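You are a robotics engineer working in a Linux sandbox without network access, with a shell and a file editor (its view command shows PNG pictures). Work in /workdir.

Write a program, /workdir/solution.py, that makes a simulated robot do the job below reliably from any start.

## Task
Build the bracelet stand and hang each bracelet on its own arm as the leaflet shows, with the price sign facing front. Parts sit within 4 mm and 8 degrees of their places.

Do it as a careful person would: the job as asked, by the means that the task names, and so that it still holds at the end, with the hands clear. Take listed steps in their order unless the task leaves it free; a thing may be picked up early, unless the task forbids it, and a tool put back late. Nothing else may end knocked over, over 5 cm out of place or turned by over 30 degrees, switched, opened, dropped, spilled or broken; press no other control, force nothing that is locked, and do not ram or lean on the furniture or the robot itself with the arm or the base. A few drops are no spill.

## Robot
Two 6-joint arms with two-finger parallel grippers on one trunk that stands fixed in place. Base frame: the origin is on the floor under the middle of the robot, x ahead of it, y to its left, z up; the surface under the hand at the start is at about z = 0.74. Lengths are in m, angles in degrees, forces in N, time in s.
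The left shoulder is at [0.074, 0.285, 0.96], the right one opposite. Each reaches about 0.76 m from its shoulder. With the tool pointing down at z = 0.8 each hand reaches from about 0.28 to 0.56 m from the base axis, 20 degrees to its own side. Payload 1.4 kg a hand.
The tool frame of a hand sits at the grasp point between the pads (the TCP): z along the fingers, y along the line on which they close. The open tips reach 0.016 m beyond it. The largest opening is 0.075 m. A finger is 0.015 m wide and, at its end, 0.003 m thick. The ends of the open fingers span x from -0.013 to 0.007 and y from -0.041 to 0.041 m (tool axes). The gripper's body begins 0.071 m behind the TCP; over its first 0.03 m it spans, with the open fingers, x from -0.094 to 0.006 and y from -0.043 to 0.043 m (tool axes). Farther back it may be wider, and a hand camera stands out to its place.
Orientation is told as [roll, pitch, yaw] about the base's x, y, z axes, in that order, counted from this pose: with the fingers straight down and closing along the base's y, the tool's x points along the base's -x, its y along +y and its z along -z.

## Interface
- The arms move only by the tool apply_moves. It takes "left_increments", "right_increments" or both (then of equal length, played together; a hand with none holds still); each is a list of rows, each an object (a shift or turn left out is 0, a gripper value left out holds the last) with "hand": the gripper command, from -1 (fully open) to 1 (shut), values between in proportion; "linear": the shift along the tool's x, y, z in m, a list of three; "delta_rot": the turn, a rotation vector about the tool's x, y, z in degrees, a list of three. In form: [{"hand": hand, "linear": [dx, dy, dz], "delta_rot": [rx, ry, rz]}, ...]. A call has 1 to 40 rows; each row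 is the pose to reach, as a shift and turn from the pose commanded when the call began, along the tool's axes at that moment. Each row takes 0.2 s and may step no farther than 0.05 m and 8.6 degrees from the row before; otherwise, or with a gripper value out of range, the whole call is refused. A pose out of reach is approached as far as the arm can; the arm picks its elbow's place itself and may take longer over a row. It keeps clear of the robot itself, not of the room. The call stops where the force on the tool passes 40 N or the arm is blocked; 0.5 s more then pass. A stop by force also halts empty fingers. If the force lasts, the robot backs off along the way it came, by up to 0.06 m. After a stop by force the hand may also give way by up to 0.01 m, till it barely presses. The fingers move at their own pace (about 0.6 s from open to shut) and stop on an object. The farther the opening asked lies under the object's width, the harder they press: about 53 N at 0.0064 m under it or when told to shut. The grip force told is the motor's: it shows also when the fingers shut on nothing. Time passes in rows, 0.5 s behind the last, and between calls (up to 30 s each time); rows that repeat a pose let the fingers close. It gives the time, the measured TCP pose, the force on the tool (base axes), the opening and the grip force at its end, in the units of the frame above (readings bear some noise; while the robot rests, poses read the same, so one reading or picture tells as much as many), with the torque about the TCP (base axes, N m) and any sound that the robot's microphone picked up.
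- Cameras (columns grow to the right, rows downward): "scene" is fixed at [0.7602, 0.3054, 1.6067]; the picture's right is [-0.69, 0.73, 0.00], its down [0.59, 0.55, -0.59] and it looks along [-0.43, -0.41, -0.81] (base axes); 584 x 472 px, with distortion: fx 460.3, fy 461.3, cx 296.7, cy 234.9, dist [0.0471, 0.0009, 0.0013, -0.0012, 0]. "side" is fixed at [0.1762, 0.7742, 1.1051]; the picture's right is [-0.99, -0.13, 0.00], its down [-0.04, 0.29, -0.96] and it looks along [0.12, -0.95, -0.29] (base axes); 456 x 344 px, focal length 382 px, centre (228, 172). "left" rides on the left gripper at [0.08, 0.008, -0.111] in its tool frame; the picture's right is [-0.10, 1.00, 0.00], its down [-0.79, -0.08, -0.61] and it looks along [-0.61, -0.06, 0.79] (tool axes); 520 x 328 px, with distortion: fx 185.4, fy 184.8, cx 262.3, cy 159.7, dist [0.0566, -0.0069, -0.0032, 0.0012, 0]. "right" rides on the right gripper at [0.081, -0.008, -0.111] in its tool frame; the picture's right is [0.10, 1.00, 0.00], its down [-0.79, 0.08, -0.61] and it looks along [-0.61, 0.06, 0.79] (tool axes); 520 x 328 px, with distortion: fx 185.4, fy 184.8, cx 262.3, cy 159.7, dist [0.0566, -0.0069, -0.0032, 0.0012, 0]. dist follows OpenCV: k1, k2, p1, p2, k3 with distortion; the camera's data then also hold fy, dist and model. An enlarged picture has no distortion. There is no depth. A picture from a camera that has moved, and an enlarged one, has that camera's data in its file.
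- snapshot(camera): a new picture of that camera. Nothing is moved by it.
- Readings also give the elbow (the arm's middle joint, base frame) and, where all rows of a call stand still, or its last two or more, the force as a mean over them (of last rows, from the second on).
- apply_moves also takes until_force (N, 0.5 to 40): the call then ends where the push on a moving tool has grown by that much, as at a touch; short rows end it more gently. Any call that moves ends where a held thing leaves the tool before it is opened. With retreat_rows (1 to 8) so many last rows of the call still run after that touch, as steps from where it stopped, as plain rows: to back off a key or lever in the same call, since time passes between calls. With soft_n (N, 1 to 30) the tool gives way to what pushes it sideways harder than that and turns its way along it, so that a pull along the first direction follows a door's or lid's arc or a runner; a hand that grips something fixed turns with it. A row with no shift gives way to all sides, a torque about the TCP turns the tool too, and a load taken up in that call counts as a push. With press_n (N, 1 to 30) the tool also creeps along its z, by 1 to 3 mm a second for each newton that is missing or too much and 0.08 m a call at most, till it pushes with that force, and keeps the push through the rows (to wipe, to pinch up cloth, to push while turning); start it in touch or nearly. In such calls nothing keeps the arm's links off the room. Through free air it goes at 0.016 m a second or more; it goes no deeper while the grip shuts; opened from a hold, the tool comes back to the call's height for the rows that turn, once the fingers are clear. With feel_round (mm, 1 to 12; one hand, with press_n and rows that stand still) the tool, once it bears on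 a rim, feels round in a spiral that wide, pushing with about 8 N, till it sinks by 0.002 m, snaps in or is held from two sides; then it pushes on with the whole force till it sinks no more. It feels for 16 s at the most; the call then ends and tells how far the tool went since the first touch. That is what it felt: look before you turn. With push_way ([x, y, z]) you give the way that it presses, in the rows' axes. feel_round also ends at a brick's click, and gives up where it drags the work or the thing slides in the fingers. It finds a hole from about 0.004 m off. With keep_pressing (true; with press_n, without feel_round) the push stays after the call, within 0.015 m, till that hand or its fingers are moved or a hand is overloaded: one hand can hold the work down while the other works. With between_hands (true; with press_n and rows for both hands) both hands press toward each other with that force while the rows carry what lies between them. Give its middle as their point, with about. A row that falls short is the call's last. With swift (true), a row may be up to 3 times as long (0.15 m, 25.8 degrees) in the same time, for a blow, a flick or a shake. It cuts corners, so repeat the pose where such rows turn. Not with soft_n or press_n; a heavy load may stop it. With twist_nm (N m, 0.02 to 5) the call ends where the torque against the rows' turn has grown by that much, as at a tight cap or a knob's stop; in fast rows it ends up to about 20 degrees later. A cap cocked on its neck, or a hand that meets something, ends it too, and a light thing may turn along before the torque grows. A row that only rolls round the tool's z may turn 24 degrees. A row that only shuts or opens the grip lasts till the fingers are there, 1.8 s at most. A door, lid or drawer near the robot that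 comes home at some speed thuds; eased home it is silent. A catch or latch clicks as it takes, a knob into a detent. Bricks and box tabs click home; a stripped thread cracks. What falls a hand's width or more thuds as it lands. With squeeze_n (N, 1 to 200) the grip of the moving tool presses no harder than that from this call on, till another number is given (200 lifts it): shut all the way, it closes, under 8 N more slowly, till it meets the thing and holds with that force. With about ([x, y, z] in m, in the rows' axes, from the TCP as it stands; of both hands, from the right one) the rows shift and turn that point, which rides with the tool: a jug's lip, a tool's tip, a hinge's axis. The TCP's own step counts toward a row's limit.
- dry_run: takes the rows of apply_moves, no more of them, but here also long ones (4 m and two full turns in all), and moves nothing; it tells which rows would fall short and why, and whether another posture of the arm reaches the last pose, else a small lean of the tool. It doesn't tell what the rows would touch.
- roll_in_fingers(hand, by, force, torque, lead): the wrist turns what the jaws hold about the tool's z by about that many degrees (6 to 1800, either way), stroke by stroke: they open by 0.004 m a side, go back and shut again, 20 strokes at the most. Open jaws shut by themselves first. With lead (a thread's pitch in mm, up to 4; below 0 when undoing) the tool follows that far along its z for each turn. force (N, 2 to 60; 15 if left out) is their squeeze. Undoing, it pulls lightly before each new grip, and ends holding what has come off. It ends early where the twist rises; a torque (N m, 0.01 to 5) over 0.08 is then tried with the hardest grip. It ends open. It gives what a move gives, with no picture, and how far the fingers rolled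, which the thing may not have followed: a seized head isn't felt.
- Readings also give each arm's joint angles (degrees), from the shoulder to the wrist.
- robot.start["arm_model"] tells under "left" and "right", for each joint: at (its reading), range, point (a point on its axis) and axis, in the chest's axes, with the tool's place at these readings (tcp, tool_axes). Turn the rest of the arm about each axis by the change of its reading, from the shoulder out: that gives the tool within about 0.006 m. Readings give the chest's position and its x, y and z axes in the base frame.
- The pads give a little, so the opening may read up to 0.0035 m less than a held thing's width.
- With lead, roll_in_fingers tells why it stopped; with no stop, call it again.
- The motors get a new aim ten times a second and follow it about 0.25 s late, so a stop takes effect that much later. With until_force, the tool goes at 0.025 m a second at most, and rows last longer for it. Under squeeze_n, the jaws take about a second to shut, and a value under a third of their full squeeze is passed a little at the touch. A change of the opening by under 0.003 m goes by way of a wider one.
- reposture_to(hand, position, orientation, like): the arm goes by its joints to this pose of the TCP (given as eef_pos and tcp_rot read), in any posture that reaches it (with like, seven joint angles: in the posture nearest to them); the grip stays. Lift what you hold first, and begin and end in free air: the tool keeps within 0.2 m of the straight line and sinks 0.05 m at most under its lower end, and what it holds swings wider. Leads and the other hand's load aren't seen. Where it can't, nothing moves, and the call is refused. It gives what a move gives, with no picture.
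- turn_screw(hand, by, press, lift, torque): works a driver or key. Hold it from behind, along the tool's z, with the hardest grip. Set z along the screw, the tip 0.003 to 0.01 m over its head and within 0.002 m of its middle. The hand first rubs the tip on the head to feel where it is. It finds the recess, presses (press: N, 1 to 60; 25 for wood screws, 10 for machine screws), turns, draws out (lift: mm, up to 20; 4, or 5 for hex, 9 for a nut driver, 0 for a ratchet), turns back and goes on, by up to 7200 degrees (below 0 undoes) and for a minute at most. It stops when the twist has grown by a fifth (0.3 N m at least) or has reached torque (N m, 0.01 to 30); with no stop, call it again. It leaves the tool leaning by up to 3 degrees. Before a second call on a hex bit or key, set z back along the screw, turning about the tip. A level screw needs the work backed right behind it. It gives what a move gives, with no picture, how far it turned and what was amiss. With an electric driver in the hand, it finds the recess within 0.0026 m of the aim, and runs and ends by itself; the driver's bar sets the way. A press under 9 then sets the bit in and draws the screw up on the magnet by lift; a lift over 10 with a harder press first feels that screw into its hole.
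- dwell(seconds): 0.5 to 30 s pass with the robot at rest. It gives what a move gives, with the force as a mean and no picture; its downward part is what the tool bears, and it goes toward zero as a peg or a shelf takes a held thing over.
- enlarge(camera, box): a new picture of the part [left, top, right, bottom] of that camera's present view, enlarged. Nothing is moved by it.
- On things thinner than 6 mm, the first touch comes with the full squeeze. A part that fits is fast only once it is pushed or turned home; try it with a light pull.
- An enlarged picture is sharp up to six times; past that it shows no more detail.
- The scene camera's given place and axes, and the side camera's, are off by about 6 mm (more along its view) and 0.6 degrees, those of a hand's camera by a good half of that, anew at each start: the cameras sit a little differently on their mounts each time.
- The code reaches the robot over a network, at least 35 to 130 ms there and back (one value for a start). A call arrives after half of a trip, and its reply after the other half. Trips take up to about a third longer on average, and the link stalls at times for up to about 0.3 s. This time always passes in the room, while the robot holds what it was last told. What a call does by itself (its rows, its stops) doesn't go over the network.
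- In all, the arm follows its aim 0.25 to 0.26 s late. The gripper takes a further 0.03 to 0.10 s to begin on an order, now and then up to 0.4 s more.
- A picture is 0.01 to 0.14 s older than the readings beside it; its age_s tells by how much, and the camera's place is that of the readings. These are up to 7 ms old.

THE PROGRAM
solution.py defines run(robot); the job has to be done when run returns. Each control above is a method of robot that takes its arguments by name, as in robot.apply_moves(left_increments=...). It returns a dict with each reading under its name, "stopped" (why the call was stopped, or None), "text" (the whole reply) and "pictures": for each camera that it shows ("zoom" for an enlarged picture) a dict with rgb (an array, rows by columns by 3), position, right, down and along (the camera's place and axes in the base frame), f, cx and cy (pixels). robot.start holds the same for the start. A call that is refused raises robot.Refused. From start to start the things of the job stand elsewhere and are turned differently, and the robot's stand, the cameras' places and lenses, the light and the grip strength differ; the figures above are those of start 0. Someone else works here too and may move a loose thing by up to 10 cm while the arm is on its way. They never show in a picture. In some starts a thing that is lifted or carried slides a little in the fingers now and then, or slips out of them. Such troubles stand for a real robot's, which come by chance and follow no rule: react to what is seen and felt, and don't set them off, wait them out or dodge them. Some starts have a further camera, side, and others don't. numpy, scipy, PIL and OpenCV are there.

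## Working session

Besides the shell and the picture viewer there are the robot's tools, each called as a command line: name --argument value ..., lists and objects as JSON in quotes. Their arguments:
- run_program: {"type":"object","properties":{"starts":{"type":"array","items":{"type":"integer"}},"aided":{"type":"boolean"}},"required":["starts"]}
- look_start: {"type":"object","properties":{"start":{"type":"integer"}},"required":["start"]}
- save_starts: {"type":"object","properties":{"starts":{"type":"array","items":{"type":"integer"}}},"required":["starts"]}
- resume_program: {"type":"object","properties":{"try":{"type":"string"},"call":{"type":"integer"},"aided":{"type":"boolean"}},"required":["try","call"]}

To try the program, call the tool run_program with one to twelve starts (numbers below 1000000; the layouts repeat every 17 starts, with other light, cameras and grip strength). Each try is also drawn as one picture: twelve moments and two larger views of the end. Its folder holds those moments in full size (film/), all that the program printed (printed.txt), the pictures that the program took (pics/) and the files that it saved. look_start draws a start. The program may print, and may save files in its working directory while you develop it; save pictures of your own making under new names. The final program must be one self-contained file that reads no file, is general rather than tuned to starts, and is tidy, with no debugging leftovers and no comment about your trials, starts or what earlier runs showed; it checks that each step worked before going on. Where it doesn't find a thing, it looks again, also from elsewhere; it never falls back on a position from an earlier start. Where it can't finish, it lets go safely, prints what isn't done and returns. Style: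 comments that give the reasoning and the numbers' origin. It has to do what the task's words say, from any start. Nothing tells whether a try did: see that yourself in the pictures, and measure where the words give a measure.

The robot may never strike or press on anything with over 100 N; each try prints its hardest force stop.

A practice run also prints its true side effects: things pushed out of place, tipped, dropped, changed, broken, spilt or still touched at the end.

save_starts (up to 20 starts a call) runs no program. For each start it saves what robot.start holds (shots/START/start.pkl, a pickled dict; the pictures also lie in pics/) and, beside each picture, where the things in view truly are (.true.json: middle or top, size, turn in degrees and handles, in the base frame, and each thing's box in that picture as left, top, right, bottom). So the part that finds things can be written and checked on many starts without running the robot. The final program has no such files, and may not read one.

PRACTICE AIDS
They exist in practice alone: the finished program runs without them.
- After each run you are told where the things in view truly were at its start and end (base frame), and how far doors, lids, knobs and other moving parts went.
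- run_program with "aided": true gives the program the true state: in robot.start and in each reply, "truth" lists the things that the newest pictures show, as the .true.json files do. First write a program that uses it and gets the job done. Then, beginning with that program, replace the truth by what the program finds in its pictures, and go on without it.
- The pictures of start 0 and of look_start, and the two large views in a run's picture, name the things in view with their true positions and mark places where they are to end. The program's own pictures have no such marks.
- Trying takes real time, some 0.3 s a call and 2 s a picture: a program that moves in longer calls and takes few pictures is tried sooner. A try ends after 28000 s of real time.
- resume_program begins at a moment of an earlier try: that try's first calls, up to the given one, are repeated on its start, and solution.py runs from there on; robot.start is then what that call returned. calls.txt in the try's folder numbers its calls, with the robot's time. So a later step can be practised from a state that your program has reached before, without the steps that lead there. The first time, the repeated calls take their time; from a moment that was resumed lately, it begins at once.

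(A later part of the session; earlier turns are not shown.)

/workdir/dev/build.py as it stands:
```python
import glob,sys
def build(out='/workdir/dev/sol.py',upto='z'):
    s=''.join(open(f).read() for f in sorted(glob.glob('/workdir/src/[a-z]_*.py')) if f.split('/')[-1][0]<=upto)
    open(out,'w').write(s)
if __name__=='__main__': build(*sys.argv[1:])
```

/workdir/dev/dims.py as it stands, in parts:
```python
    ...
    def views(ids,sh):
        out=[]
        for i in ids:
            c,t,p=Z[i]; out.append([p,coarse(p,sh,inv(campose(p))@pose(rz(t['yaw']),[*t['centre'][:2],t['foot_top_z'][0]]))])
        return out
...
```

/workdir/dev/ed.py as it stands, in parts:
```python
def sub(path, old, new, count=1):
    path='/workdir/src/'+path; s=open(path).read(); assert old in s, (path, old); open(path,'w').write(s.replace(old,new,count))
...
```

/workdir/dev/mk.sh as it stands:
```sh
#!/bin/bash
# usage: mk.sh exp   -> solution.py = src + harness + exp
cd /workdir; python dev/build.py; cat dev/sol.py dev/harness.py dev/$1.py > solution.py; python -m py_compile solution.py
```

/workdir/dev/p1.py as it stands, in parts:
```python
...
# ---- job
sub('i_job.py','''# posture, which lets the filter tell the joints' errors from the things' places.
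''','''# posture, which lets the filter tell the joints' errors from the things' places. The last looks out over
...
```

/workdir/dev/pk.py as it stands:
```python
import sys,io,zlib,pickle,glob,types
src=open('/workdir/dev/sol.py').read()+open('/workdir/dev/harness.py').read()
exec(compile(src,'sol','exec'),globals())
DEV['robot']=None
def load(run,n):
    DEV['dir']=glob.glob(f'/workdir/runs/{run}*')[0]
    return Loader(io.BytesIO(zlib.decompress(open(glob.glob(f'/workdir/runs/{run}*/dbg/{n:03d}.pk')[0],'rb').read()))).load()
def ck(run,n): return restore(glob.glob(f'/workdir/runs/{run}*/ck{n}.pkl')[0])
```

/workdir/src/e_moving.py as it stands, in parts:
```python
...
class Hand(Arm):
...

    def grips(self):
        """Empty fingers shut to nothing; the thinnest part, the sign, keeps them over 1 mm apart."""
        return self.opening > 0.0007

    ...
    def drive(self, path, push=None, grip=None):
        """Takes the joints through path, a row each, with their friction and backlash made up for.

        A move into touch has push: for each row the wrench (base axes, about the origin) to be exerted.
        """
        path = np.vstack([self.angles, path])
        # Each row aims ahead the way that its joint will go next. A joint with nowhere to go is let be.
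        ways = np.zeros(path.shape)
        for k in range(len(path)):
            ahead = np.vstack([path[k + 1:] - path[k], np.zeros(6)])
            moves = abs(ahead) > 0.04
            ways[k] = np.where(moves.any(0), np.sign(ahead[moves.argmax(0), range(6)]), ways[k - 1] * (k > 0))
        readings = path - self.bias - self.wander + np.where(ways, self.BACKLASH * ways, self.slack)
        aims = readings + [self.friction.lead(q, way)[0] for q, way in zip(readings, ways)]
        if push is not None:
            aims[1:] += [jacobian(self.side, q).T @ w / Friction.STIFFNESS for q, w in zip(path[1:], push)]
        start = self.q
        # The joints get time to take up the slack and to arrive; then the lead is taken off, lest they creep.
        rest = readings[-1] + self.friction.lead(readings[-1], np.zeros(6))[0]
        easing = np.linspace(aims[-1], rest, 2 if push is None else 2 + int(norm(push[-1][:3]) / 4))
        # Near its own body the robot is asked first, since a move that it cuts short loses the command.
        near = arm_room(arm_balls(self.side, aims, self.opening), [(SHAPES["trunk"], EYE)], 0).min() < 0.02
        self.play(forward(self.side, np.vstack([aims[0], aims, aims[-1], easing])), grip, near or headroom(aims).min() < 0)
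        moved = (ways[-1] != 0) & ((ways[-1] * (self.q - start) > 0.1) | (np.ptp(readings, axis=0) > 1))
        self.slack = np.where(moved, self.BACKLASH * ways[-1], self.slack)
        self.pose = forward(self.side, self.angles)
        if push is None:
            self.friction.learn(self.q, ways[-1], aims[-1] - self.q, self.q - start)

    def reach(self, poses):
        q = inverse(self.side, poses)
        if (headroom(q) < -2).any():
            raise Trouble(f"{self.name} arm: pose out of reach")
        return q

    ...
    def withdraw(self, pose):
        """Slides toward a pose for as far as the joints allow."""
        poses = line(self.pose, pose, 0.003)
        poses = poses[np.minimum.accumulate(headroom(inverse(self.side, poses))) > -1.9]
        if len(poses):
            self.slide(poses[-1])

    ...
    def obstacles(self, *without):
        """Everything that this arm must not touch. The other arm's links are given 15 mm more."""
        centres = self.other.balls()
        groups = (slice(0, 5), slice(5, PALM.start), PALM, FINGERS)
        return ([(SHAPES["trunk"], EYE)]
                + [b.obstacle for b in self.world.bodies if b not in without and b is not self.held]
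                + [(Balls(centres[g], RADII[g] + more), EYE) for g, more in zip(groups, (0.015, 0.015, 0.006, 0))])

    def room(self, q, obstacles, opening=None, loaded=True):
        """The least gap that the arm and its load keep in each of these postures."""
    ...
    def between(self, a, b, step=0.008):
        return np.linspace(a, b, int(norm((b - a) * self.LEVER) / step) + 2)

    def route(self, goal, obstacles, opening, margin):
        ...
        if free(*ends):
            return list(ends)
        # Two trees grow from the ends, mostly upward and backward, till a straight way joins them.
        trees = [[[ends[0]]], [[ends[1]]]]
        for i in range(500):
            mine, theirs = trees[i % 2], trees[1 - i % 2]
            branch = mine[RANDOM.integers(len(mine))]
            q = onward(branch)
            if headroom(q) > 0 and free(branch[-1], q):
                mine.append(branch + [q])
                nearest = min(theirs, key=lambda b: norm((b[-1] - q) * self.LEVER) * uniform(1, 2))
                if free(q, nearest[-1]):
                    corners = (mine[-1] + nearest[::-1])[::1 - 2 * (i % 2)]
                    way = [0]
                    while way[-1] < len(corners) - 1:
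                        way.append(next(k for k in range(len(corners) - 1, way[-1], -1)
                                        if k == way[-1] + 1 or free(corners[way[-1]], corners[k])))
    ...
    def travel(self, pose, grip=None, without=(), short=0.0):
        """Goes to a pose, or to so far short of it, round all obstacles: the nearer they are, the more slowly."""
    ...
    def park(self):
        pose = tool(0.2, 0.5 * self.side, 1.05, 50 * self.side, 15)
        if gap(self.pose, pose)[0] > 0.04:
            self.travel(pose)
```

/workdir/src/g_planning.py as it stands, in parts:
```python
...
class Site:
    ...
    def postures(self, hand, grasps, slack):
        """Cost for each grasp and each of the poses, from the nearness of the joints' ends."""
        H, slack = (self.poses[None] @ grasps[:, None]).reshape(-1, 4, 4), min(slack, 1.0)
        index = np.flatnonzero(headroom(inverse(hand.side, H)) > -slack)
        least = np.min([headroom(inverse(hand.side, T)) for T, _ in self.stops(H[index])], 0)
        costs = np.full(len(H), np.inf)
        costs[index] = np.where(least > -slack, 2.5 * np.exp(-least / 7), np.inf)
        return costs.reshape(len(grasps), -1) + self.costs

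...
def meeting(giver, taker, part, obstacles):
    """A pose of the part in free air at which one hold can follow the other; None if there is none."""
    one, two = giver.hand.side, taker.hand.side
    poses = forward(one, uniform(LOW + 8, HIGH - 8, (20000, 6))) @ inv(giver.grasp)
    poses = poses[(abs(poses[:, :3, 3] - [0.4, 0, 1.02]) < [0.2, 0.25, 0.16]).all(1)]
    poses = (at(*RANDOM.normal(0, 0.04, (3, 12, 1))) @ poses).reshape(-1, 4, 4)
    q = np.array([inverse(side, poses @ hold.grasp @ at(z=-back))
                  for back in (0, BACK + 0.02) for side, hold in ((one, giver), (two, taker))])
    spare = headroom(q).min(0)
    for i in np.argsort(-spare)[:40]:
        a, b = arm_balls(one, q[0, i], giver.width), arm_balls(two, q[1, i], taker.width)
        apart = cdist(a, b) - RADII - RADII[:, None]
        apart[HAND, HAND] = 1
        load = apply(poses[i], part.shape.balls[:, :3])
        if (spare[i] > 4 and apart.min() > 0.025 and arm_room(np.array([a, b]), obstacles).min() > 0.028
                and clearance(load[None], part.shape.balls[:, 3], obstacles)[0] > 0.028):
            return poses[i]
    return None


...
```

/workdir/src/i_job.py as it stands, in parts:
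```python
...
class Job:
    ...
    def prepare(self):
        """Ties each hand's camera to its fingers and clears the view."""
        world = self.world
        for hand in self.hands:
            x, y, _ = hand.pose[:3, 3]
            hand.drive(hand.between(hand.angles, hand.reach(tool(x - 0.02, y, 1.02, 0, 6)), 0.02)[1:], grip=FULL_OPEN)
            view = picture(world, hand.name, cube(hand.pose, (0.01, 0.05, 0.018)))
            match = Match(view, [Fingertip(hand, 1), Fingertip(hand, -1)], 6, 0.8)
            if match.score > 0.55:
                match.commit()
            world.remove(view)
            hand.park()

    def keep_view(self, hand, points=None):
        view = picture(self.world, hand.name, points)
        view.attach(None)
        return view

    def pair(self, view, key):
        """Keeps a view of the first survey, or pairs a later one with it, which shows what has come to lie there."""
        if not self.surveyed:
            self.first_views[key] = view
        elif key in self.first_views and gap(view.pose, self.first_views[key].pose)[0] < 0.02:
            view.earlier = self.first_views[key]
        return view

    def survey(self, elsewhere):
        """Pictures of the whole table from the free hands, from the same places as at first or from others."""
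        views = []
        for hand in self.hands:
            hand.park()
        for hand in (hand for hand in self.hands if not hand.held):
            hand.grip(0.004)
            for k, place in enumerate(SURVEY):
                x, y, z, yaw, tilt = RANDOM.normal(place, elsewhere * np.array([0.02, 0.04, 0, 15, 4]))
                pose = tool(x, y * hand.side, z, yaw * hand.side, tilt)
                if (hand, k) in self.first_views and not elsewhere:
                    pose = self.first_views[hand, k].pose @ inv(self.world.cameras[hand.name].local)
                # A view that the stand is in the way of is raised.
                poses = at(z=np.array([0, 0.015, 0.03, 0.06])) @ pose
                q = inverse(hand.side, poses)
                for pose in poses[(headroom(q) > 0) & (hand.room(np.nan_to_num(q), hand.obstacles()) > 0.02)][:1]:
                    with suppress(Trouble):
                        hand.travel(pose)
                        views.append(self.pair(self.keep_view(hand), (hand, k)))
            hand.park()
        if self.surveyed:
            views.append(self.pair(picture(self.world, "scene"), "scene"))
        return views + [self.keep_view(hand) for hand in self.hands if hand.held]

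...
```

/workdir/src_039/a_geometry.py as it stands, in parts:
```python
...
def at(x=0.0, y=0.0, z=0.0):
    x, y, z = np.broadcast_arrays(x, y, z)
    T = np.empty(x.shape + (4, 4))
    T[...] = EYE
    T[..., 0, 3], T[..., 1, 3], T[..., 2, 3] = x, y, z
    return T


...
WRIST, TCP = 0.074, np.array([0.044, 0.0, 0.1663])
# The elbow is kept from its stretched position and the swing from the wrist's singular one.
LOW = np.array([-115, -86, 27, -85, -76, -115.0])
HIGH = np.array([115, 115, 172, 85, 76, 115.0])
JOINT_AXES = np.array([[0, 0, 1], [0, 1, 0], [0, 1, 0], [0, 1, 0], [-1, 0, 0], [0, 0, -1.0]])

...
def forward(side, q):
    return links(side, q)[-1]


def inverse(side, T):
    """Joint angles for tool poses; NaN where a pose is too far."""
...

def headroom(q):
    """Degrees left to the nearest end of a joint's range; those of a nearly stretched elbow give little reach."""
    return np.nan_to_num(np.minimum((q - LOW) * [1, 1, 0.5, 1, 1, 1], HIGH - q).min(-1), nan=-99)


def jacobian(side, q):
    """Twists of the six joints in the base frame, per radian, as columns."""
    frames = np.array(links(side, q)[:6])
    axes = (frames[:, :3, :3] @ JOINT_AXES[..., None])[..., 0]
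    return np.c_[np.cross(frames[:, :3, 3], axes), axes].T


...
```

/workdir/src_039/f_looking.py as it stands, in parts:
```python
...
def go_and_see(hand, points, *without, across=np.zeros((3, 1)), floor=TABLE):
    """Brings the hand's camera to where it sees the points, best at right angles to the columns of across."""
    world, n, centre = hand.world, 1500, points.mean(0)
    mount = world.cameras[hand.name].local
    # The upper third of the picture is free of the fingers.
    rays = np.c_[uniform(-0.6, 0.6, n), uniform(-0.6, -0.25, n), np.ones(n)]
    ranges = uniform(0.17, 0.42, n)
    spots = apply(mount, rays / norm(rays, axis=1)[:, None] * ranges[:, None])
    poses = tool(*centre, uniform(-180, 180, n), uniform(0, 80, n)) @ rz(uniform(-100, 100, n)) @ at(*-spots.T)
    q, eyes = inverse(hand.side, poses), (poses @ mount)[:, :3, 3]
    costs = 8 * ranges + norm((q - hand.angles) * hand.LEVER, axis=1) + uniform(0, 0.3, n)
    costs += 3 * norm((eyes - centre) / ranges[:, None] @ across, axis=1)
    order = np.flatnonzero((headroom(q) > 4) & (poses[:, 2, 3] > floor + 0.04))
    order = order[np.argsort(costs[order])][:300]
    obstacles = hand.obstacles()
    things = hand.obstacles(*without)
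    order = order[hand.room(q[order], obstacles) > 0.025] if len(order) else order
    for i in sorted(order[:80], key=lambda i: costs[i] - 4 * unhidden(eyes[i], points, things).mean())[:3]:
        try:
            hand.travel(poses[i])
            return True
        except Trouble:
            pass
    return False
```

```bash
cd /workdir; cat > /tmp/e6.py <<'EOF'
import sys,re; sys.path.insert(0,'/workdir/dev')
from ed import *
sub('a_geometry.py','''# The elbow is kept from its stretched position and the swing from the wrist's singular one.
''','''# The ends of the ranges are kept 3 degrees off, the elbow from its stretched position and the swing from
# the wrist's singular one.
''')
between('a_geometry.py','def headroom(q):','def jacobian(side, q):','')
sub('e_moving.py','''    def grips(self):''','''    def headroom(self, q):
        """Degrees left to the nearest end of a joint's range; those of a nearly stretched elbow give little reach."""
        readings = q - self.bias
        return np.nan_to_num(np.minimum((readings - LOW) * [1, 1, 0.5, 1, 1, 1], HIGH - readings).min(-1), nan=-99)

    def grips(self):''')
sub('e_moving.py','''        start = self.q
        # The joints get time''','''        start, aims = self.q, aims.clip(LOW - LEEWAY, HIGH + LEEWAY)
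        # The joints get time''')
sub('e_moving.py','near or headroom(aims).min() < 0)','near or self.headroom(aims + self.bias).min() < 0)')
sub('a_geometry.py','''JOINT_AXES =''','''# How much farther the motors may be aimed.
LEEWAY = np.array([20, 1.5, 10, 2.5, 10, 2.5])
JOINT_AXES =''')
sub('e_moving.py','if (headroom(q) < -2)','if (self.headroom(q) < -2)')
sub('e_moving.py','accumulate(headroom(','accumulate(self.headroom(')
sub('e_moving.py','if headroom(q) > 0 and','if self.headroom(q) > 0 and')
sub('f_looking.py','(headroom(q) > 4)','(hand.headroom(q) > 4)')
sub('g_planning.py','flatnonzero(headroom(','flatnonzero(hand.headroom(')
sub('g_planning.py','np.min([headroom(','np.min([hand.headroom(')
sub('g_planning.py','spare = headroom(q).min(0)','spare = np.minimum(giver.hand.headroom(q[::2]), taker.hand.headroom(q[1::2])).min(0)')
between('i_job.py','''                poses = at(z=np.array([0, 0.015''','''            hand.park()
        if self.surveyed''','''                q = inverse(hand.side, at(z=np.array([0, 0.015, 0.03, 0.06])) @ pose).clip(LOW + hand.bias, HIGH + hand.bias)
                for posture in q[hand.room(q, hand.obstacles()) > 0.02][:1]:
                    with suppress(Trouble):
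                        hand.travel(forward(hand.side, posture))
                        views.append(self.pair(self.keep_view(hand), (hand, k)))
''')
EOF
python /tmp/e6.py; python dev/build.py; cd dev; export OMP_NUM_THREADS=1 OPENBLAS_NUM_THREADS=1; python - <<'EOF'
from pk import *
job,*m=ck('040_start137',79); h=job.hands[0]
q=np.array([h.angles,h.angles*np.nan,h.angles]); print(h.room(q,h.obstacles()))
EOF
(timeout 500 python fake.py 1 7 > /tmp/o1 2>&1 &  timeout 500 python fake.py 0 2 > /tmp/o2 2>&1; wait); cat /tmp/o1 /tmp/o2
```

```text
[ 0. nan  0.]
1  | undone 0 calls 211 dry 3 t 790 cpu 66
7  | undone 0 calls 206 dry 5 t 727 cpu 20
0 drag[0.04 0.   0.  ] | undone 0 calls 234 dry 20 t 870 cpu 37
2  | undone 0 calls 229 dry 18 t 890 cpu 25
```

```bash
cd /workdir; cp -r src src_041; bash dev/mk.sh exp3; tail -3 solution.py | cut -c1-100
```

```text
    try: say(verdict(robot))
    except Exception as e: say('no verdict',repr(e))
    say(' '.join(DEV['sum']),'| calls',DEV['calls'],'cpu %.0f'%time.process_time(),'real %.0f'%(time
```

run_program --starts '[143,144,145,146,147,148,149,150,151,152,153,154]' --aided true

```text
start 143: the program ran to its end; ended at 1319 s after 564 calls; force stops 0; side effects: none; picture: runs/041_start143/film.png
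truly, at the start (base frame, m): stand base middle [0.506, -0.15, 0.753], turned -96.0 degrees; short post middle [0.55, -0.567, 0.785], turned 143.0 degrees; linen bracelet bar middle [0.547, 0.079, 0.756], turned -74.0 degrees; medium post middle [0.644, -0.33, 0.818], turned -97.0 degrees; linen bracelet bar middle [0.342, 0.185, 0.756], turned 84.0 degrees; tall post middle [0.627, -0.469, 0.846], turned -97.0 degrees; linen bracelet bar middle [0.686, 0.097, 0.756], turned 71.0 degrees; red stone bracelet middle [0.455, -0.428, 0.786], turned -80.0 degrees; orange stone bracelet middle [0.427, 0.101, 0.786], turned -92.0 degrees; green stone bracelet middle [0.429, 0.156, 0.786], turned -92.0 degrees; black stone bracelet middle [0.436, -0.319, 0.786], turned -80.0 degrees; blue stone bracelet middle [0.445, -0.374, 0.786], turned -80.0 degrees; pink stone bracelet middle [0.425, 0.044, 0.786], turned -92.0 degrees; bracelet price sign middle [0.573, -0.351, 0.779], turned -97.0 degrees; ring cone middle [0.448, -0.498, 0.776], turned -129.0 degrees; bracelet holder middle [0.446, -0.375, 0.754], turned -80.0 degrees
truly, at the end (base frame, m): stand base middle [0.506, -0.15, 0.753], turned -96.0 degrees; short post middle [0.461, -0.145, 0.793], turned 174.0 degrees; linen bracelet bar middle [0.536, -0.153, 0.891], turned -96.0 degrees; medium post middle [0.535, -0.153, 0.82], turned -96.0 degrees; linen bracelet bar middle [0.461, -0.145, 0.836], turned 84.0 degrees; tall post middle [0.61, -0.161, 0.848], turned -96.0 degrees; linen bracelet bar middle [0.61, -0.161, 0.946], turned 84.0 degrees; red stone bracelet middle [0.466, -0.092, 0.824], turned -96.0 degrees; orange stone bracelet middle [0.455, -0.195, 0.824], turned -96.0 degrees; green stone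 bracelet middle [0.541, -0.1, 0.879], turned -95.0 degrees; black stone bracelet middle [0.53, -0.204, 0.879], turned -96.0 degrees; blue stone bracelet middle [0.615, -0.11, 0.934], turned -96.0 degrees; pink stone bracelet middle [0.604, -0.213, 0.934], turned -96.0 degrees; bracelet price sign middle [0.403, -0.093, 0.781], turned -96.0 degrees; ring cone middle [0.393, -0.193, 0.79], turned -175.0 degrees; bracelet holder middle [0.446, -0.374, 0.754], turned -81.0 degrees
truth: pin 0/0 blu 1/0 bla 1/0 gre 2/1 ora 2/0 red 2/0
tall:46 medium:30 short:43 bar:45 bar:35 bar:25 cone:36 sign:58 pink:30 blue:26 black:24 green:30 orange:34 red:26 | calls 563 cpu 96 real 1865

start 144: the program ran to its end; ended at 1544 s after 632 calls; force stops 0; side effects: none; picture: runs/041_start144/film.png
truly, at the start (base frame, m): stand base middle [0.466, -0.098, 0.753], turned -88.0 degrees; short post middle [0.725, -0.495, 0.785], turned 77.0 degrees; linen bracelet bar middle [0.452, 0.151, 0.756], turned -96.0 degrees; medium post middle [0.536, -0.337, 0.818], turned -79.0 degrees; linen bracelet bar middle [0.529, 0.113, 0.756], turned -80.0 degrees; tall post middle [0.562, -0.475, 0.846], turned -79.0 degrees; linen bracelet bar middle [0.606, 0.168, 0.756], turned 85.0 degrees; red stone bracelet middle [0.361, -0.369, 0.786], turned -96.0 degrees; orange stone bracelet middle [0.352, 0.177, 0.786], turned -91.0 degrees; green stone bracelet middle [0.352, 0.232, 0.786], turned -91.0 degrees; black stone bracelet middle [0.374, -0.26, 0.786], turned -96.0 degrees; blue stone bracelet middle [0.367, -0.315, 0.786], turned -96.0 degrees; pink stone bracelet middle [0.351, 0.12, 0.786], turned -91.0 degrees; bracelet price sign middle [0.475,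 -0.379, 0.779], turned -79.0 degrees; ring cone middle [0.652, -0.372, 0.776], turned -80.0 degrees; bracelet holder middle [0.352, 0.176, 0.754], turned -91.0 degrees
truly, at the end (base frame, m): stand base middle [0.466, -0.098, 0.753], turned -88.0 degrees; short post middle [0.421, -0.099, 0.793], turned 92.0 degrees; linen bracelet bar middle [0.421, -0.099, 0.836], turned -88.0 degrees; medium post middle [0.496, -0.097, 0.82], turned -88.0 degrees; linen bracelet bar middle [0.496, -0.097, 0.891], turned -88.0 degrees; tall post middle [0.57, -0.095, 0.848], turned 1.0 degrees; linen bracelet bar middle [0.57, -0.095, 0.946], turned 91.0 degrees; red stone bracelet middle [0.419, -0.046, 0.824], turned -87.0 degrees; orange stone bracelet middle [0.422, -0.152, 0.824], turned -89.0 degrees; green stone bracelet middle [0.494, -0.044, 0.879], turned -89.0 degrees; black stone bracelet middle [0.497, -0.148, 0.879], turned -88.0 degrees; blue stone bracelet middle [0.569, -0.042, 0.934], turned -88.0 degrees; pink stone bracelet middle [0.571, -0.145, 0.934], turned -88.0 degrees; bracelet price sign middle [0.356, -0.057, 0.781], turned -88.0 degrees; ring cone middle [0.359, -0.156, 0.79], turned -61.0 degrees; bracelet holder middle [0.367, -0.316, 0.754], turned -96.0 degrees
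truth: pin 2/0 blu 1/0 bla 1/0 gre 1/-1 ora 0/-1 red 2/1
tall:32 medium:34 short:38 bar:51 bar:30 bar:44 cone:36 sign:96 pink:28 blue:33 black:25 green:41 orange:32 red:35 | calls 631 cpu 101 real 2054

start 145: the program ran to its end; ended at 1384 s after 581 calls; force stops 0; side effects: none; picture: runs/041_start145/film.png
truly, at the start (base frame, m): stand base middle [0.388, -0.011, 0.753], turned -79.0 degrees; short post middle [0.426, -0.277, 0.785], turned 124.0 degrees; linen bracelet bar middle [0.426, 0.267, 0.756], turned -93.0 degrees; medium post middle [0.604, -0.212, 0.818], turned -108.0 degrees; linen bracelet bar middle [0.497, 0.271, 0.756], turned -101.0 degrees; tall post middle [0.561, -0.345, 0.846], turned -108.0 degrees; linen bracelet bar middle [0.591, 0.128, 0.756], turned 79.0 degrees; red stone bracelet middle [0.307, -0.32, 0.786], turned -69.0 degrees; orange stone bracelet middle [0.331, 0.227, 0.786], turned -96.0 degrees; green stone bracelet middle [0.337, 0.282, 0.786], turned -96.0 degrees; black stone bracelet middle [0.267, -0.217, 0.786], turned -69.0 degrees; blue stone bracelet middle [0.287, -0.269, 0.786], turned -69.0 degrees; pink stone bracelet middle [0.325, 0.17, 0.786], turned -96.0 degrees; bracelet price sign middle [0.53, -0.219, 0.779], turned -108.0 degrees; ring cone middle [0.394, -0.374, 0.776], turned -26.0 degrees; bracelet holder middle [0.331, 0.226, 0.754], turned -96.0 degrees
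truly, at the end (base frame, m): stand base middle [0.388, -0.011, 0.753], turned -79.0 degrees; short post middle [0.344, -0.019, 0.793], turned 101.0 degrees; linen bracelet bar middle [0.344, -0.019, 0.836], turned 101.0 degrees; medium post middle [0.418, -0.005, 0.82], turned -80.0 degrees; linen bracelet bar middle [0.418, -0.005, 0.891], turned -80.0 degrees; tall post middle [0.491, 0.009, 0.848], turned -79.0 degrees; linen bracelet bar middle [0.491, 0.009, 0.946], turned 101.0 degrees; red stone bracelet middle [0.335, 0.032, 0.824], turned -78.0 degrees; orange stone bracelet middle [0.354, -0.071, 0.824], turned -79.0 degrees; green stone bracelet middle [0.408, 0.046, 0.879], turned -79.0 degrees; black stone bracelet middle [0.427, -0.056, 0.879], turned -80.0 degrees; blue stone bracelet middle [0.481, 0.06, 0.934], turned -78.0 degrees; pink stone bracelet middle [0.501, -0.041, 0.934], turned -79.0 degrees; bracelet price sign middle [0.274, 0.012, 0.781], turned -79.0 degrees; ring cone middle [0.293, -0.086, 0.79], turned -22.0 degrees; bracelet holder middle [0.288, -0.27, 0.754], turned -69.0 degrees
truth: pin 2/0 blu 1/1 bla 1/-1 gre 2/0 ora 1/0 red 2/1
tall:32 medium:46 short:40 bar:36 bar:35 bar:32 cone:51 sign:46 pink:33 blue:27 black:24 green:36 orange:36 red:28 | calls 580 cpu 102 real 1923

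start 146: the program ran to its end; ended at 1300 s after 554 calls; force stops 0; side effects: none; picture: runs/041_start146/film.png
truly, at the start (base frame, m): stand base middle [0.423, -0.02, 0.753], turned -86.0 degrees; short post middle [0.25, -0.251, 0.785], turned -147.0 degrees; linen bracelet bar middle [0.397, 0.253, 0.756], turned -84.0 degrees; medium post middle [0.54, -0.275, 0.818], turned -113.0 degrees; linen bracelet bar middle [0.466, 0.242, 0.756], turned -84.0 degrees; tall post middle [0.485, -0.404, 0.846], turned -113.0 degrees; linen bracelet bar middle [0.552, 0.208, 0.756], turned 70.0 degrees; red stone bracelet middle [0.325, -0.304, 0.786], turned -89.0 degrees; orange stone bracelet middle [0.28, 0.235, 0.786], turned -98.0 degrees; green stone bracelet middle [0.288, 0.289, 0.786], turned -98.0 degrees; black stone bracelet middle [0.324, -0.194, 0.786], turned -89.0 degrees; blue stone bracelet middle [0.325, -0.249, 0.786], turned -89.0 degrees; pink stone bracelet middle [0.272, 0.178, 0.786], turned -98.0 degrees; bracelet price sign middle [0.466, -0.276, 0.779], turned -113.0 degrees; ring cone middle [0.441, -0.231, 0.776], turned 105.0 degrees; bracelet holder middle [0.28, 0.233, 0.754], turned -98.0 degrees
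truly, at the end (base frame, m): stand base middle [0.423, -0.02, 0.753], turned -86.0 degrees; short post middle [0.378, -0.023, 0.793], turned -86.0 degrees; linen bracelet bar middle [0.378, -0.023, 0.836], turned -86.0 degrees; medium post middle [0.452, -0.018, 0.82], turned -86.0 degrees; linen bracelet bar middle [0.452, -0.018, 0.891], turned -86.0 degrees; tall post middle [0.527, -0.012, 0.848], turned -86.0 degrees; linen bracelet bar middle [0.527, -0.012, 0.946], turned -86.0 degrees; red stone bracelet middle [0.374, 0.03, 0.824], turned -85.0 degrees; orange stone bracelet middle [0.382, -0.075, 0.824], turned -86.0 degrees; green stone bracelet middle [0.448, 0.034, 0.879], turned -86.0 degrees; black stone bracelet middle [0.456, -0.07, 0.879], turned -86.0 degrees; blue stone bracelet middle [0.523, 0.039, 0.934], turned -87.0 degrees; pink stone bracelet middle [0.531, -0.065, 0.934], turned -86.0 degrees; bracelet price sign middle [0.312, 0.017, 0.781], turned -86.0 degrees; ring cone middle [0.319, -0.083, 0.79], turned 125.0 degrees; bracelet holder middle [0.325, -0.25, 0.754], turned -89.0 degrees
truth: pin 1/0 blu 0/-1 bla 0/0 gre 0/0 ora 1/0 red 1/1
tall:38 medium:29 short:42 bar:66 bar:30 bar:31 cone:42 sign:29 pink:26 blue:27 black:25 green:34 orange:30 red:30 | calls 553 cpu 99 real 1800

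start 147: the program ran to its end; ended at 1986 s after 782 calls; force stops 0; side effects: none; picture: runs/041_start147/film.png
truly, at the start (base frame, m): stand base middle [0.467, -0.113, 0.753], turned 82.0 degrees; short post middle [0.477, -0.401, 0.785], turned -10.0 degrees; linen bracelet bar middle [0.339, 0.211, 0.756], turned -89.0 degrees; medium post middle [0.613, -0.311, 0.818], turned -73.0 degrees; linen bracelet bar middle [0.539, 0.147, 0.756], turned -93.0 degrees; tall post middle [0.654, -0.445, 0.846], turned -73.0 degrees; linen bracelet bar middle [0.623, 0.129, 0.756], turned 94.0 degrees; red stone bracelet middle [0.346, -0.413, 0.786], turned -91.0 degrees; orange stone bracelet middle [0.448, 0.187, 0.786], turned -94.0 degrees; green stone bracelet middle [0.452, 0.242, 0.786], turned -94.0 degrees; black stone bracelet middle [0.349, -0.303, 0.786], turned -91.0 degrees; blue stone bracelet middle [0.348, -0.358, 0.786], turned -91.0 degrees; pink stone bracelet middle [0.443, 0.129, 0.786], turned -94.0 degrees; bracelet price sign middle [0.556, -0.359, 0.779], turned -73.0 degrees; ring cone middle [0.443, -0.28, 0.776], turned 98.0 degrees; bracelet holder middle [0.448, 0.186, 0.754], turned -94.0 degrees
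truly, at the end (base frame, m): stand base middle [0.467, -0.113, 0.753], turned 82.0 degrees; short post middle [0.511, -0.119, 0.793], turned -8.0 degrees; linen bracelet bar middle [0.362, -0.098, 0.946], turned -98.0 degrees; medium post middle [0.437, -0.109, 0.82], turned -98.0 degrees; linen bracelet bar middle [0.437, -0.109, 0.891], turned -98.0 degrees; tall post middle [0.362, -0.098, 0.848], turned -8.0 degrees; linen bracelet bar middle [0.511, -0.119, 0.836], turned 83.0 degrees; red stone bracelet middle [0.346, -0.413, 0.786], turned -91.0 degrees; orange stone bracelet middle [0.448, 0.187, 0.786], turned -94.0 degrees; green stone bracelet middle [0.452, 0.242, 0.786], turned -94.0 degrees; black stone bracelet middle [0.349, -0.303, 0.786], turned -91.0 degrees; blue stone bracelet middle [0.348, -0.358, 0.786], turned -91.0 degrees; pink stone bracelet middle [0.443, 0.129, 0.786], turned -94.0 degrees; bracelet price sign middle [0.567, -0.172, 0.786], turned 81.0 degrees; ring cone middle [0.582, -0.074, 0.79], turned 74.0 degrees; bracelet holder middle [0.348, -0.359, 0.754], turned -91.0 degrees
truth: BAD sign [0.5 1.8 5. ] -1 pin 241/4! blu 255/7! bla 280/7! gre 414/4! ora 268/4! red 292/7!
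short:41 medium:35 tall:104 bar:28 bar:34 bar:39 [c377 p116 right arm: pose out of reach] cone:48 [c492 p156 the sign is not in its place] [c527 p159 the sign is not in its place] [c565 p163 the sign is not in its place] [c612 p170 left arm: pose out of reach] [c651 p174 the sign is not in its place] [c695 p181 the sign is not in its place] [c739 p184 the sign is not between the fingers] | calls 781 cpu 111 real 2303

start 148: the program ran to its end; ended at 1589 s after 617 calls; force stops 0; side effects: none; picture: runs/041_start148/film.png
truly, at the start (base frame, m): stand base middle [0.418, -0.097, 0.753], turned -86.0 degrees; short post middle [0.75, -0.299, 0.785], turned 102.0 degrees; linen bracelet bar middle [0.488, 0.134, 0.756], turned -101.0 degrees; medium post middle [0.543, -0.28, 0.818], turned -81.0 degrees; linen bracelet bar middle [0.449, 0.31, 0.756], turned -175.0 degrees; tall post middle [0.565, -0.419, 0.846], turned -81.0 degrees; linen bracelet bar middle [0.603, 0.119, 0.756], turned -93.0 degrees; red stone bracelet middle [0.313, -0.401, 0.786], turned -91.0 degrees; orange stone bracelet middle [0.334, 0.145, 0.786], turned -105.0 degrees; green stone bracelet middle [0.348, 0.198, 0.786], turned -105.0 degrees; black stone bracelet middle [0.315, -0.291, 0.786], turned -91.0 degrees; blue stone bracelet middle [0.314, -0.346, 0.786], turned -91.0 degrees; pink stone bracelet middle [0.318, 0.089, 0.786], turned -105.0 degrees; bracelet price sign middle [0.48, -0.321, 0.779], turned -81.0 degrees; ring cone middle [0.484, -0.525, 0.776], turned -177.0 degrees; bracelet holder middle [0.333, 0.144, 0.754], turned -105.0 degrees
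truly, at the end (base frame, m): stand base middle [0.418, -0.097, 0.753], turned -86.0 degrees; short post middle [0.373, -0.1, 0.793], turned -176.0 degrees; linen bracelet bar middle [0.448, -0.095, 0.891], turned -86.0 degrees; medium post middle [0.448, -0.095, 0.82], turned -86.0 degrees; linen bracelet bar middle [0.373, -0.1, 0.836], turned 94.0 degrees; tall post middle [0.523, -0.09, 0.848], turned -86.0 degrees; linen bracelet bar middle [0.523, -0.09, 0.946], turned -86.0 degrees; red stone bracelet middle [0.37, -0.049, 0.824], turned -86.0 degrees; orange stone bracelet middle [0.376, -0.151, 0.824], turned 93.0 degrees; green stone bracelet middle [0.444, -0.042, 0.879], turned -86.0 degrees; black stone bracelet middle [0.451, -0.145, 0.879], turned -86.0 degrees; blue stone bracelet middle [0.519, -0.038, 0.934], turned -87.0 degrees; pink stone bracelet middle [0.526, -0.142, 0.934], turned -86.0 degrees; bracelet price sign middle [0.307, -0.059, 0.781], turned -86.0 degrees; ring cone middle [0.314, -0.159, 0.79], turned -48.0 degrees; bracelet holder middle [0.314, -0.347, 0.754], turned -91.0 degrees
truth: pin 1/0 blu 1/-1 bla 2/0 gre 1/0 ora 1/-1 red 2/0
tall:41 medium:36 short:38 bar:48 bar:35 bar:32 cone:39 sign:40 pink:42 blue:31 black:39 green:40 orange:42 red:34 | calls 616 cpu 103 real 2047

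start 149: the program ran to its end; ended at 1732 s after 747 calls; force stops 0; side effects: none; picture: runs/041_start149/film.png
truly, at the start (base frame, m): stand base middle [0.327, -0.083, 0.753], turned 88.0 degrees; short post middle [0.357, -0.27, 0.785], turned -35.0 degrees; linen bracelet bar middle [0.521, -0.009, 0.756], turned -91.0 degrees; medium post middle [0.517, -0.264, 0.818], turned -99.0 degrees; linen bracelet bar middle [0.422, 0.247, 0.756], turned 77.0 degrees; tall post middle [0.495, -0.403, 0.846], turned -99.0 degrees; linen bracelet bar middle [0.517, 0.2, 0.756], turned -103.0 degrees; red stone bracelet middle [0.284, -0.378, 0.786], turned -84.0 degrees; orange stone bracelet middle [0.295, 0.202, 0.786], turned -93.0 degrees; green stone bracelet middle [0.298, 0.257, 0.786], turned -93.0 degrees; black stone bracelet middle [0.272, -0.269, 0.786], turned -84.0 degrees; blue stone bracelet middle [0.278, -0.324, 0.786], turned -84.0 degrees; pink stone bracelet middle [0.293, 0.144, 0.786], turned -93.0 degrees; bracelet price sign middle [0.445, -0.283, 0.779], turned -99.0 degrees; ring cone middle [0.193, -0.32, 0.776], turned 113.0 degrees; bracelet holder middle [0.295, 0.2, 0.754], turned -93.0 degrees
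truly, at the end (base frame, m): stand base middle [0.327, -0.083, 0.753], turned 88.0 degrees; short post middle [0.372, -0.085, 0.793], turned -2.0 degrees; linen bracelet bar middle [0.372, -0.085, 0.836], turned -92.0 degrees; medium post middle [0.297, -0.082, 0.82], turned -2.0 degrees; linen bracelet bar middle [0.223, -0.079, 0.946], turned -92.0 degrees; tall post middle [0.222, -0.079, 0.848], turned -2.0 degrees; linen bracelet bar middle [0.297, -0.082, 0.891], turned -92.0 degrees; red stone bracelet middle [0.371, -0.137, 0.824], turned -92.0 degrees; orange stone bracelet middle [0.374, -0.033, 0.824], turned 87.0 degrees; green stone bracelet middle [0.295, -0.133, 0.879], turned -92.0 degrees; black stone bracelet middle [0.3, -0.032, 0.879], turned -93.0 degrees; blue stone bracelet middle [0.221, -0.131, 0.934], turned -92.0 degrees; pink stone bracelet middle [0.224, -0.028, 0.934], turned -92.0 degrees; bracelet price sign middle [0.433, -0.133, 0.781], turned 88.0 degrees; ring cone middle [0.437, -0.033, 0.79], turned 8.0 degrees; bracelet holder middle [0.278, -0.325, 0.754], turned -84.0 degrees
truth: pin 1/0 blu 0/0 bla 2/-1 gre 2/0 ora 1/-1 red 0/0
short:32 medium:37 tall:41 bar:39 bar:31 bar:36 [c265 p91 the right arm would meet the robot's body] [c274 p93 the right arm would meet the robot's body] [c315 p96 the right arm would meet the robot's body] [c359 p99 the right arm would meet the robot's body] [c402 p102 the right arm would meet the robot's body] cone:43 sign:61 pink:29 blue:32 orange:26 red:26 black:30 green:26 | calls 746 cpu 180 real 2248

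start 150: the program ran to its end; ended at 1198 s after 485 calls; force stops 0; side effects: none; picture: runs/041_start150/film.png
truly, at the start (base frame, m): stand base middle [0.428, 0.013, 0.753], turned -91.0 degrees; short post middle [0.289, -0.167, 0.785], turned 82.0 degrees; linen bracelet bar middle [0.479, 0.239, 0.756], turned -76.0 degrees; medium post middle [0.699, -0.146, 0.818], turned -91.0 degrees; linen bracelet bar middle [0.587, 0.237, 0.756], turned 105.0 degrees; tall post middle [0.697, -0.286, 0.846], turned -91.0 degrees; linen bracelet bar middle [0.521, 0.391, 0.756], turned -170.0 degrees; red stone bracelet middle [0.379, -0.33, 0.786], turned -106.0 degrees; orange stone bracelet middle [0.356, 0.222, 0.786], turned -111.0 degrees; green stone bracelet middle [0.375, 0.273, 0.786], turned -111.0 degrees; black stone bracelet middle [0.41, -0.225, 0.786], turned -106.0 degrees; blue stone bracelet middle [0.394, -0.278, 0.786], turned -106.0 degrees; pink stone bracelet middle [0.335, 0.168, 0.786], turned -111.0 degrees; bracelet price sign middle [0.63, -0.175, 0.779], turned -91.0 degrees; ring cone middle [0.464, -0.152, 0.776], turned -134.0 degrees; bracelet holder middle [0.355, 0.221, 0.754], turned -111.0 degrees
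truly, at the end (base frame, m): stand base middle [0.428, 0.013, 0.753], turned -91.0 degrees; short post middle [0.383, 0.014, 0.793], turned 179.0 degrees; linen bracelet bar middle [0.383, 0.014, 0.836], turned -91.0 degrees; medium post middle [0.458, 0.012, 0.82], turned -91.0 degrees; linen bracelet bar middle [0.533, 0.01, 0.946], turned 89.0 degrees; tall post middle [0.533, 0.01, 0.848], turned -1.0 degrees; linen bracelet bar middle [0.458, 0.012, 0.891], turned 88.0 degrees; red stone bracelet middle [0.379, -0.33, 0.786], turned -106.0 degrees; orange stone bracelet middle [0.356, 0.222, 0.786], turned -111.0 degrees; green stone bracelet middle [0.375, 0.273, 0.786], turned -111.0 degrees; black stone bracelet middle [0.41, -0.225, 0.786], turned -106.0 degrees; blue stone bracelet middle [0.394, -0.278, 0.786], turned -106.0 degrees; pink stone bracelet middle [0.335, 0.168, 0.786], turned -111.0 degrees; bracelet price sign middle [0.63, -0.175, 0.779], turned -91.0 degrees; ring cone middle [0.319, -0.04, 0.79], turned -102.0 degrees; bracelet holder middle [0.394, -0.279, 0.754], turned -106.0 degrees
truth: BAD sign [229.4 314.3  -2. ] 0 pin 322/-20! blu 397/-15! bla 213/-15! gre 243/-20! ora 264/-20! red 398/-15!
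tall:39 medium:30 short:37 bar:30 bar:28 bar:31 cone:34 [c265 p89 the sign has no grasp that brings it to its place] [c299 p89 the sign has no grasp that brings it to its place] [c329 p89 the sign has no grasp that brings it to its place] [c363 p89 the sign has no grasp that brings it to its place] [c393 p89 the sign has no grasp that brings it to its place] [c422 p89 the sign has no grasp that brings it to its place] [c454 p89 the sign has no grasp that brings it to its place] | calls 484 cpu 68 real 1474

start 151: the program ran to its end; ended at 1352 s after 584 calls; force stops 0; side effects: none; picture: runs/041_start151/film.png
truly, at the start (base frame, m): stand base middle [0.333, 0.029, 0.753], turned -87.0 degrees; short post middle [0.295, -0.398, 0.785], turned 15.0 degrees; linen bracelet bar middle [0.381, 0.245, 0.756], turned -70.0 degrees; medium post middle [0.468, -0.158, 0.818], turned -84.0 degrees; linen bracelet bar middle [0.545, 0.038, 0.756], turned 93.0 degrees; tall post middle [0.483, -0.297, 0.846], turned -84.0 degrees; linen bracelet bar middle [0.287, 0.379, 0.756], turned -170.0 degrees; red stone bracelet middle [0.257, -0.273, 0.786], turned -116.0 degrees; orange stone bracelet middle [0.275, 0.236, 0.786], turned -90.0 degrees; green stone bracelet middle [0.275, 0.291, 0.786], turned -90.0 degrees; black stone bracelet middle [0.305, -0.174, 0.786], turned -116.0 degrees; blue stone bracelet middle [0.281, -0.224, 0.786], turned -116.0 degrees; pink stone bracelet middle [0.275, 0.179, 0.786], turned -90.0 degrees; bracelet price sign middle [0.403, -0.195, 0.779], turned -84.0 degrees; ring cone middle [0.559, -0.321, 0.776], turned 145.0 degrees; bracelet holder middle [0.275, 0.235, 0.754], turned -90.0 degrees
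truly, at the end (base frame, m): stand base middle [0.333, 0.029, 0.753], turned -87.0 degrees; short post middle [0.288, 0.026, 0.793], turned -177.0 degrees; linen bracelet bar middle [0.363, 0.03, 0.891], turned -87.0 degrees; medium post middle [0.363, 0.03, 0.82], turned -87.0 degrees; linen bracelet bar middle [0.438, 0.035, 0.946], turned 93.0 degrees; tall post middle [0.438, 0.035, 0.848], turned -87.0 degrees; linen bracelet bar middle [0.288, 0.026, 0.836], turned 93.0 degrees; red stone bracelet middle [0.285, 0.078, 0.824], turned -86.0 degrees; orange stone bracelet middle [0.291, -0.025, 0.824], turned -87.0 degrees; green stone bracelet middle [0.36, 0.084, 0.879], turned -86.0 degrees; black stone bracelet middle [0.366, -0.021, 0.879], turned -87.0 degrees; blue stone bracelet middle [0.435, 0.086, 0.934], turned -87.0 degrees; pink stone bracelet middle [0.441, -0.018, 0.934], turned -87.0 degrees; bracelet price sign middle [0.223, 0.067, 0.781], turned -87.0 degrees; ring cone middle [0.228, -0.032, 0.79], turned -124.0 degrees; bracelet holder middle [0.275, 0.235, 0.754], turned -90.0 degrees
truth: pin 2/0 blu 1/0 bla 1/0 gre 2/1 ora 1/0 red 1/1
tall:30 medium:31 short:37 bar:37 bar:42 bar:43 cone:38 sign:65 pink:27 blue:28 black:25 green:37 orange:32 red:29 | calls 583 cpu 112 real 1852

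start 152: the program ran to its end; ended at 1494 s after 634 calls; force stops 0; side effects: none; picture: runs/041_start152/film.png
truly, at the start (base frame, m): stand base middle [0.533, -0.117, 0.753], turned -94.0 degrees; short post middle [0.34, -0.202, 0.785], turned -34.0 degrees; linen bracelet bar middle [0.5, 0.184, 0.756], turned -90.0 degrees; medium post middle [0.623, -0.303, 0.818], turned -70.0 degrees; linen bracelet bar middle [0.569, 0.151, 0.756], turned -84.0 degrees; tall post middle [0.671, -0.435, 0.846], turned -70.0 degrees; linen bracelet bar middle [0.641, 0.103, 0.756], turned -89.0 degrees; red stone bracelet middle [0.452, -0.386, 0.786], turned -74.0 degrees; orange stone bracelet middle [0.384, 0.116, 0.786], turned -107.0 degrees; green stone bracelet middle [0.401, 0.168, 0.786], turned -107.0 degrees; black stone bracelet middle [0.42, -0.281, 0.786], turned -74.0 degrees; blue stone bracelet middle [0.436, -0.333, 0.786], turned -74.0 degrees; pink stone bracelet middle [0.367, 0.061, 0.786], turned -107.0 degrees; bracelet price sign middle [0.57, -0.355, 0.779], turned -70.0 degrees; ring cone middle [0.336, -0.435, 0.776], turned 98.0 degrees; bracelet holder middle [0.384, 0.115, 0.754], turned -107.0 degrees
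truly, at the end (base frame, m): stand base middle [0.533, -0.117, 0.753], turned -94.0 degrees; short post middle [0.488, -0.114, 0.793], turned -4.0 degrees; linen bracelet bar middle [0.488, -0.114, 0.836], turned -94.0 degrees; medium post middle [0.563, -0.119, 0.82], turned -93.0 degrees; linen bracelet bar middle [0.562, -0.118, 0.891], turned -93.0 degrees; tall post middle [0.637, -0.124, 0.848], turned -95.0 degrees; linen bracelet bar middle [0.637, -0.123, 0.946], turned -95.0 degrees; red stone bracelet middle [0.491, -0.062, 0.824], turned -94.0 degrees; orange stone bracelet middle [0.484, -0.164, 0.824], turned -94.0 degrees; green stone bracelet middle [0.566, -0.066, 0.879], turned -92.0 degrees; black stone bracelet middle [0.559, -0.171, 0.879], turned -93.0 degrees; blue stone bracelet middle [0.641, -0.073, 0.934], turned -94.0 degrees; pink stone bracelet middle [0.633, -0.175, 0.934], turned -94.0 degrees; bracelet price sign middle [0.428, -0.065, 0.781], turned -94.0 degrees; ring cone middle [0.421, -0.164, 0.79], turned 52.0 degrees; bracelet holder middle [0.436, -0.334, 0.754], turned -73.0 degrees
truth: pin 1/0 blu 1/0 bla 1/1 gre 1/2 ora 2/0 red 0/0
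tall:36 medium:34 short:32 bar:44 bar:74 bar:31 cone:44 sign:48 pink:31 blue:25 black:25 green:27 orange:26 red:28 green:17 | calls 633 cpu 139 real 2095

start 153: the program ran to its end; ended at 1505 s after 643 calls; force stops 0; side effects: none; picture: runs/041_start153/film.png
truly, at the start (base frame, m): stand base middle [0.278, -0.158, 0.753], turned -104.0 degrees; short post middle [0.593, -0.492, 0.785], turned 150.0 degrees; linen bracelet bar middle [0.361, 0.088, 0.756], turned -60.0 degrees; medium post middle [0.394, -0.343, 0.818], turned -91.0 degrees; linen bracelet bar middle [0.381, 0.259, 0.756], turned -1.0 degrees; tall post middle [0.39, -0.483, 0.846], turned -91.0 degrees; linen bracelet bar middle [0.498, -0.082, 0.756], turned 93.0 degrees; red stone bracelet middle [0.231, -0.444, 0.786], turned -91.0 degrees; orange stone bracelet middle [0.228, 0.093, 0.786], turned -77.0 degrees; green stone bracelet middle [0.215, 0.146, 0.786], turned -77.0 degrees; black stone bracelet middle [0.232, -0.334, 0.786], turned -91.0 degrees; blue stone bracelet middle [0.232, -0.389, 0.786], turned -91.0 degrees; pink stone bracelet middle [0.241, 0.037, 0.786], turned -77.0 degrees; bracelet price sign middle [0.325, -0.372, 0.779], turned -91.0 degrees; ring cone middle [0.336, -0.548, 0.776], turned 177.0 degrees; bracelet holder middle [0.232, -0.39, 0.754], turned -91.0 degrees
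truly, at the end (base frame, m): stand base middle [0.313, -0.155, 0.753], turned -105.0 degrees; short post middle [0.27, -0.144, 0.793], turned -105.0 degrees; linen bracelet bar middle [0.27, -0.144, 0.836], turned -104.0 degrees; medium post middle [0.342, -0.163, 0.82], turned -105.0 degrees; linen bracelet bar middle [0.342, -0.163, 0.891], turned -105.0 degrees; tall post middle [0.415, -0.182, 0.848], turned -105.0 degrees; linen bracelet bar middle [0.415, -0.182, 0.946], turned 75.0 degrees; red stone bracelet middle [0.282, -0.094, 0.824], turned -103.0 degrees; orange stone bracelet middle [0.257, -0.195, 0.824], turned -106.0 degrees; green stone bracelet middle [0.356, -0.112, 0.879], turned -104.0 degrees; black stone bracelet middle [0.33, -0.212, 0.879], turned -104.0 degrees; blue stone bracelet middle [0.428, -0.131, 0.934], turned -105.0 degrees; pink stone bracelet middle [0.401, -0.232, 0.934], turned -105.0 degrees; bracelet price sign middle [0.221, -0.084, 0.781], turned -105.0 degrees; ring cone middle [0.194, -0.181, 0.79], turned -97.0 degrees; bracelet holder middle [0.232, -0.39, 0.754], turned -91.0 degrees
truth: pin 1/0 blu 1/0 bla 3/1 gre 2/1 ora 3/-1 red 1/2
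tall:32 medium:40 short:53 bar:37 bar:39 bar:38 cone:61 sign:71 pink:30 blue:29 black:29 green:32 orange:35 red:28 | calls 642 cpu 133 real 2099

start 154: the program ran to its end; ended at 1790 s after 692 calls; force stops 0; side effects: none; picture: runs/041_start154/film.png
truly, at the start (base frame, m): stand base middle [0.476, 0.041, 0.753], turned 87.0 degrees; short post middle [0.292, -0.088, 0.785], turned 7.0 degrees; linen bracelet bar middle [0.464, 0.258, 0.756], turned -93.0 degrees; medium post middle [0.602, -0.174, 0.818], turned -75.0 degrees; linen bracelet bar middle [0.527, 0.256, 0.756], turned 93.0 degrees; tall post middle [0.638, -0.309, 0.846], turned -75.0 degrees; linen bracelet bar middle [0.606, 0.28, 0.756], turned -75.0 degrees; red stone bracelet middle [0.439, -0.23, 0.786], turned -78.0 degrees; orange stone bracelet middle [0.372, 0.323, 0.786], turned -77.0 degrees; green stone bracelet middle [0.359, 0.377, 0.786], turned -77.0 degrees; black stone bracelet middle [0.417, -0.122, 0.786], turned -78.0 degrees; blue stone bracelet middle [0.428, -0.176, 0.786], turned -78.0 degrees; pink stone bracelet middle [0.385, 0.267, 0.786], turned -77.0 degrees; bracelet price sign middle [0.544, -0.22, 0.779], turned -75.0 degrees; ring cone middle [0.28, -0.269, 0.776], turned 105.0 degrees; bracelet holder middle [0.372, 0.322, 0.754], turned -77.0 degrees
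truly, at the end (base frame, m): stand base middle [0.476, 0.041, 0.753], turned 87.0 degrees; short post middle [0.521, 0.038, 0.793], turned 87.0 degrees; linen bracelet bar middle [0.371, 0.047, 0.946], turned -93.0 degrees; medium post middle [0.446, 0.043, 0.82], turned -93.0 degrees; linen bracelet bar middle [0.446, 0.043, 0.891], turned 87.0 degrees; tall post middle [0.371, 0.047, 0.848], turned -3.0 degrees; linen bracelet bar middle [0.521, 0.038, 0.836], turned -93.0 degrees; red stone bracelet middle [0.517, -0.014, 0.824], turned -100.0 degrees; orange stone bracelet middle [0.524, 0.092, 0.824], turned -95.0 degrees; green stone bracelet middle [0.443, -0.012, 0.879], turned 89.0 degrees; black stone bracelet middle [0.449, 0.094, 0.879], turned -94.0 degrees; blue stone bracelet middle [0.368, -0.004, 0.934], turned -94.0 degrees; pink stone bracelet middle [0.374, 0.1, 0.934], turned -94.0 degrees; bracelet price sign middle [0.581, -0.011, 0.781], turned 87.0 degrees; ring cone middle [0.587, 0.09, 0.79], turned 94.0 degrees; bracelet holder middle [0.372, 0.322, 0.754], turned -77.0 degrees
truth: pin 2/-1 blu 2/-1 bla 1/-1 gre 3/2 ora 2/-2 red 2/-7
short:28 medium:32 tall:43 bar:56 bar:45 bar:42 cone:53 sign:125 pink:31 blue:27 orange:38 red:40 black:26 green:31 | calls 691 cpu 246 real 2796
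```

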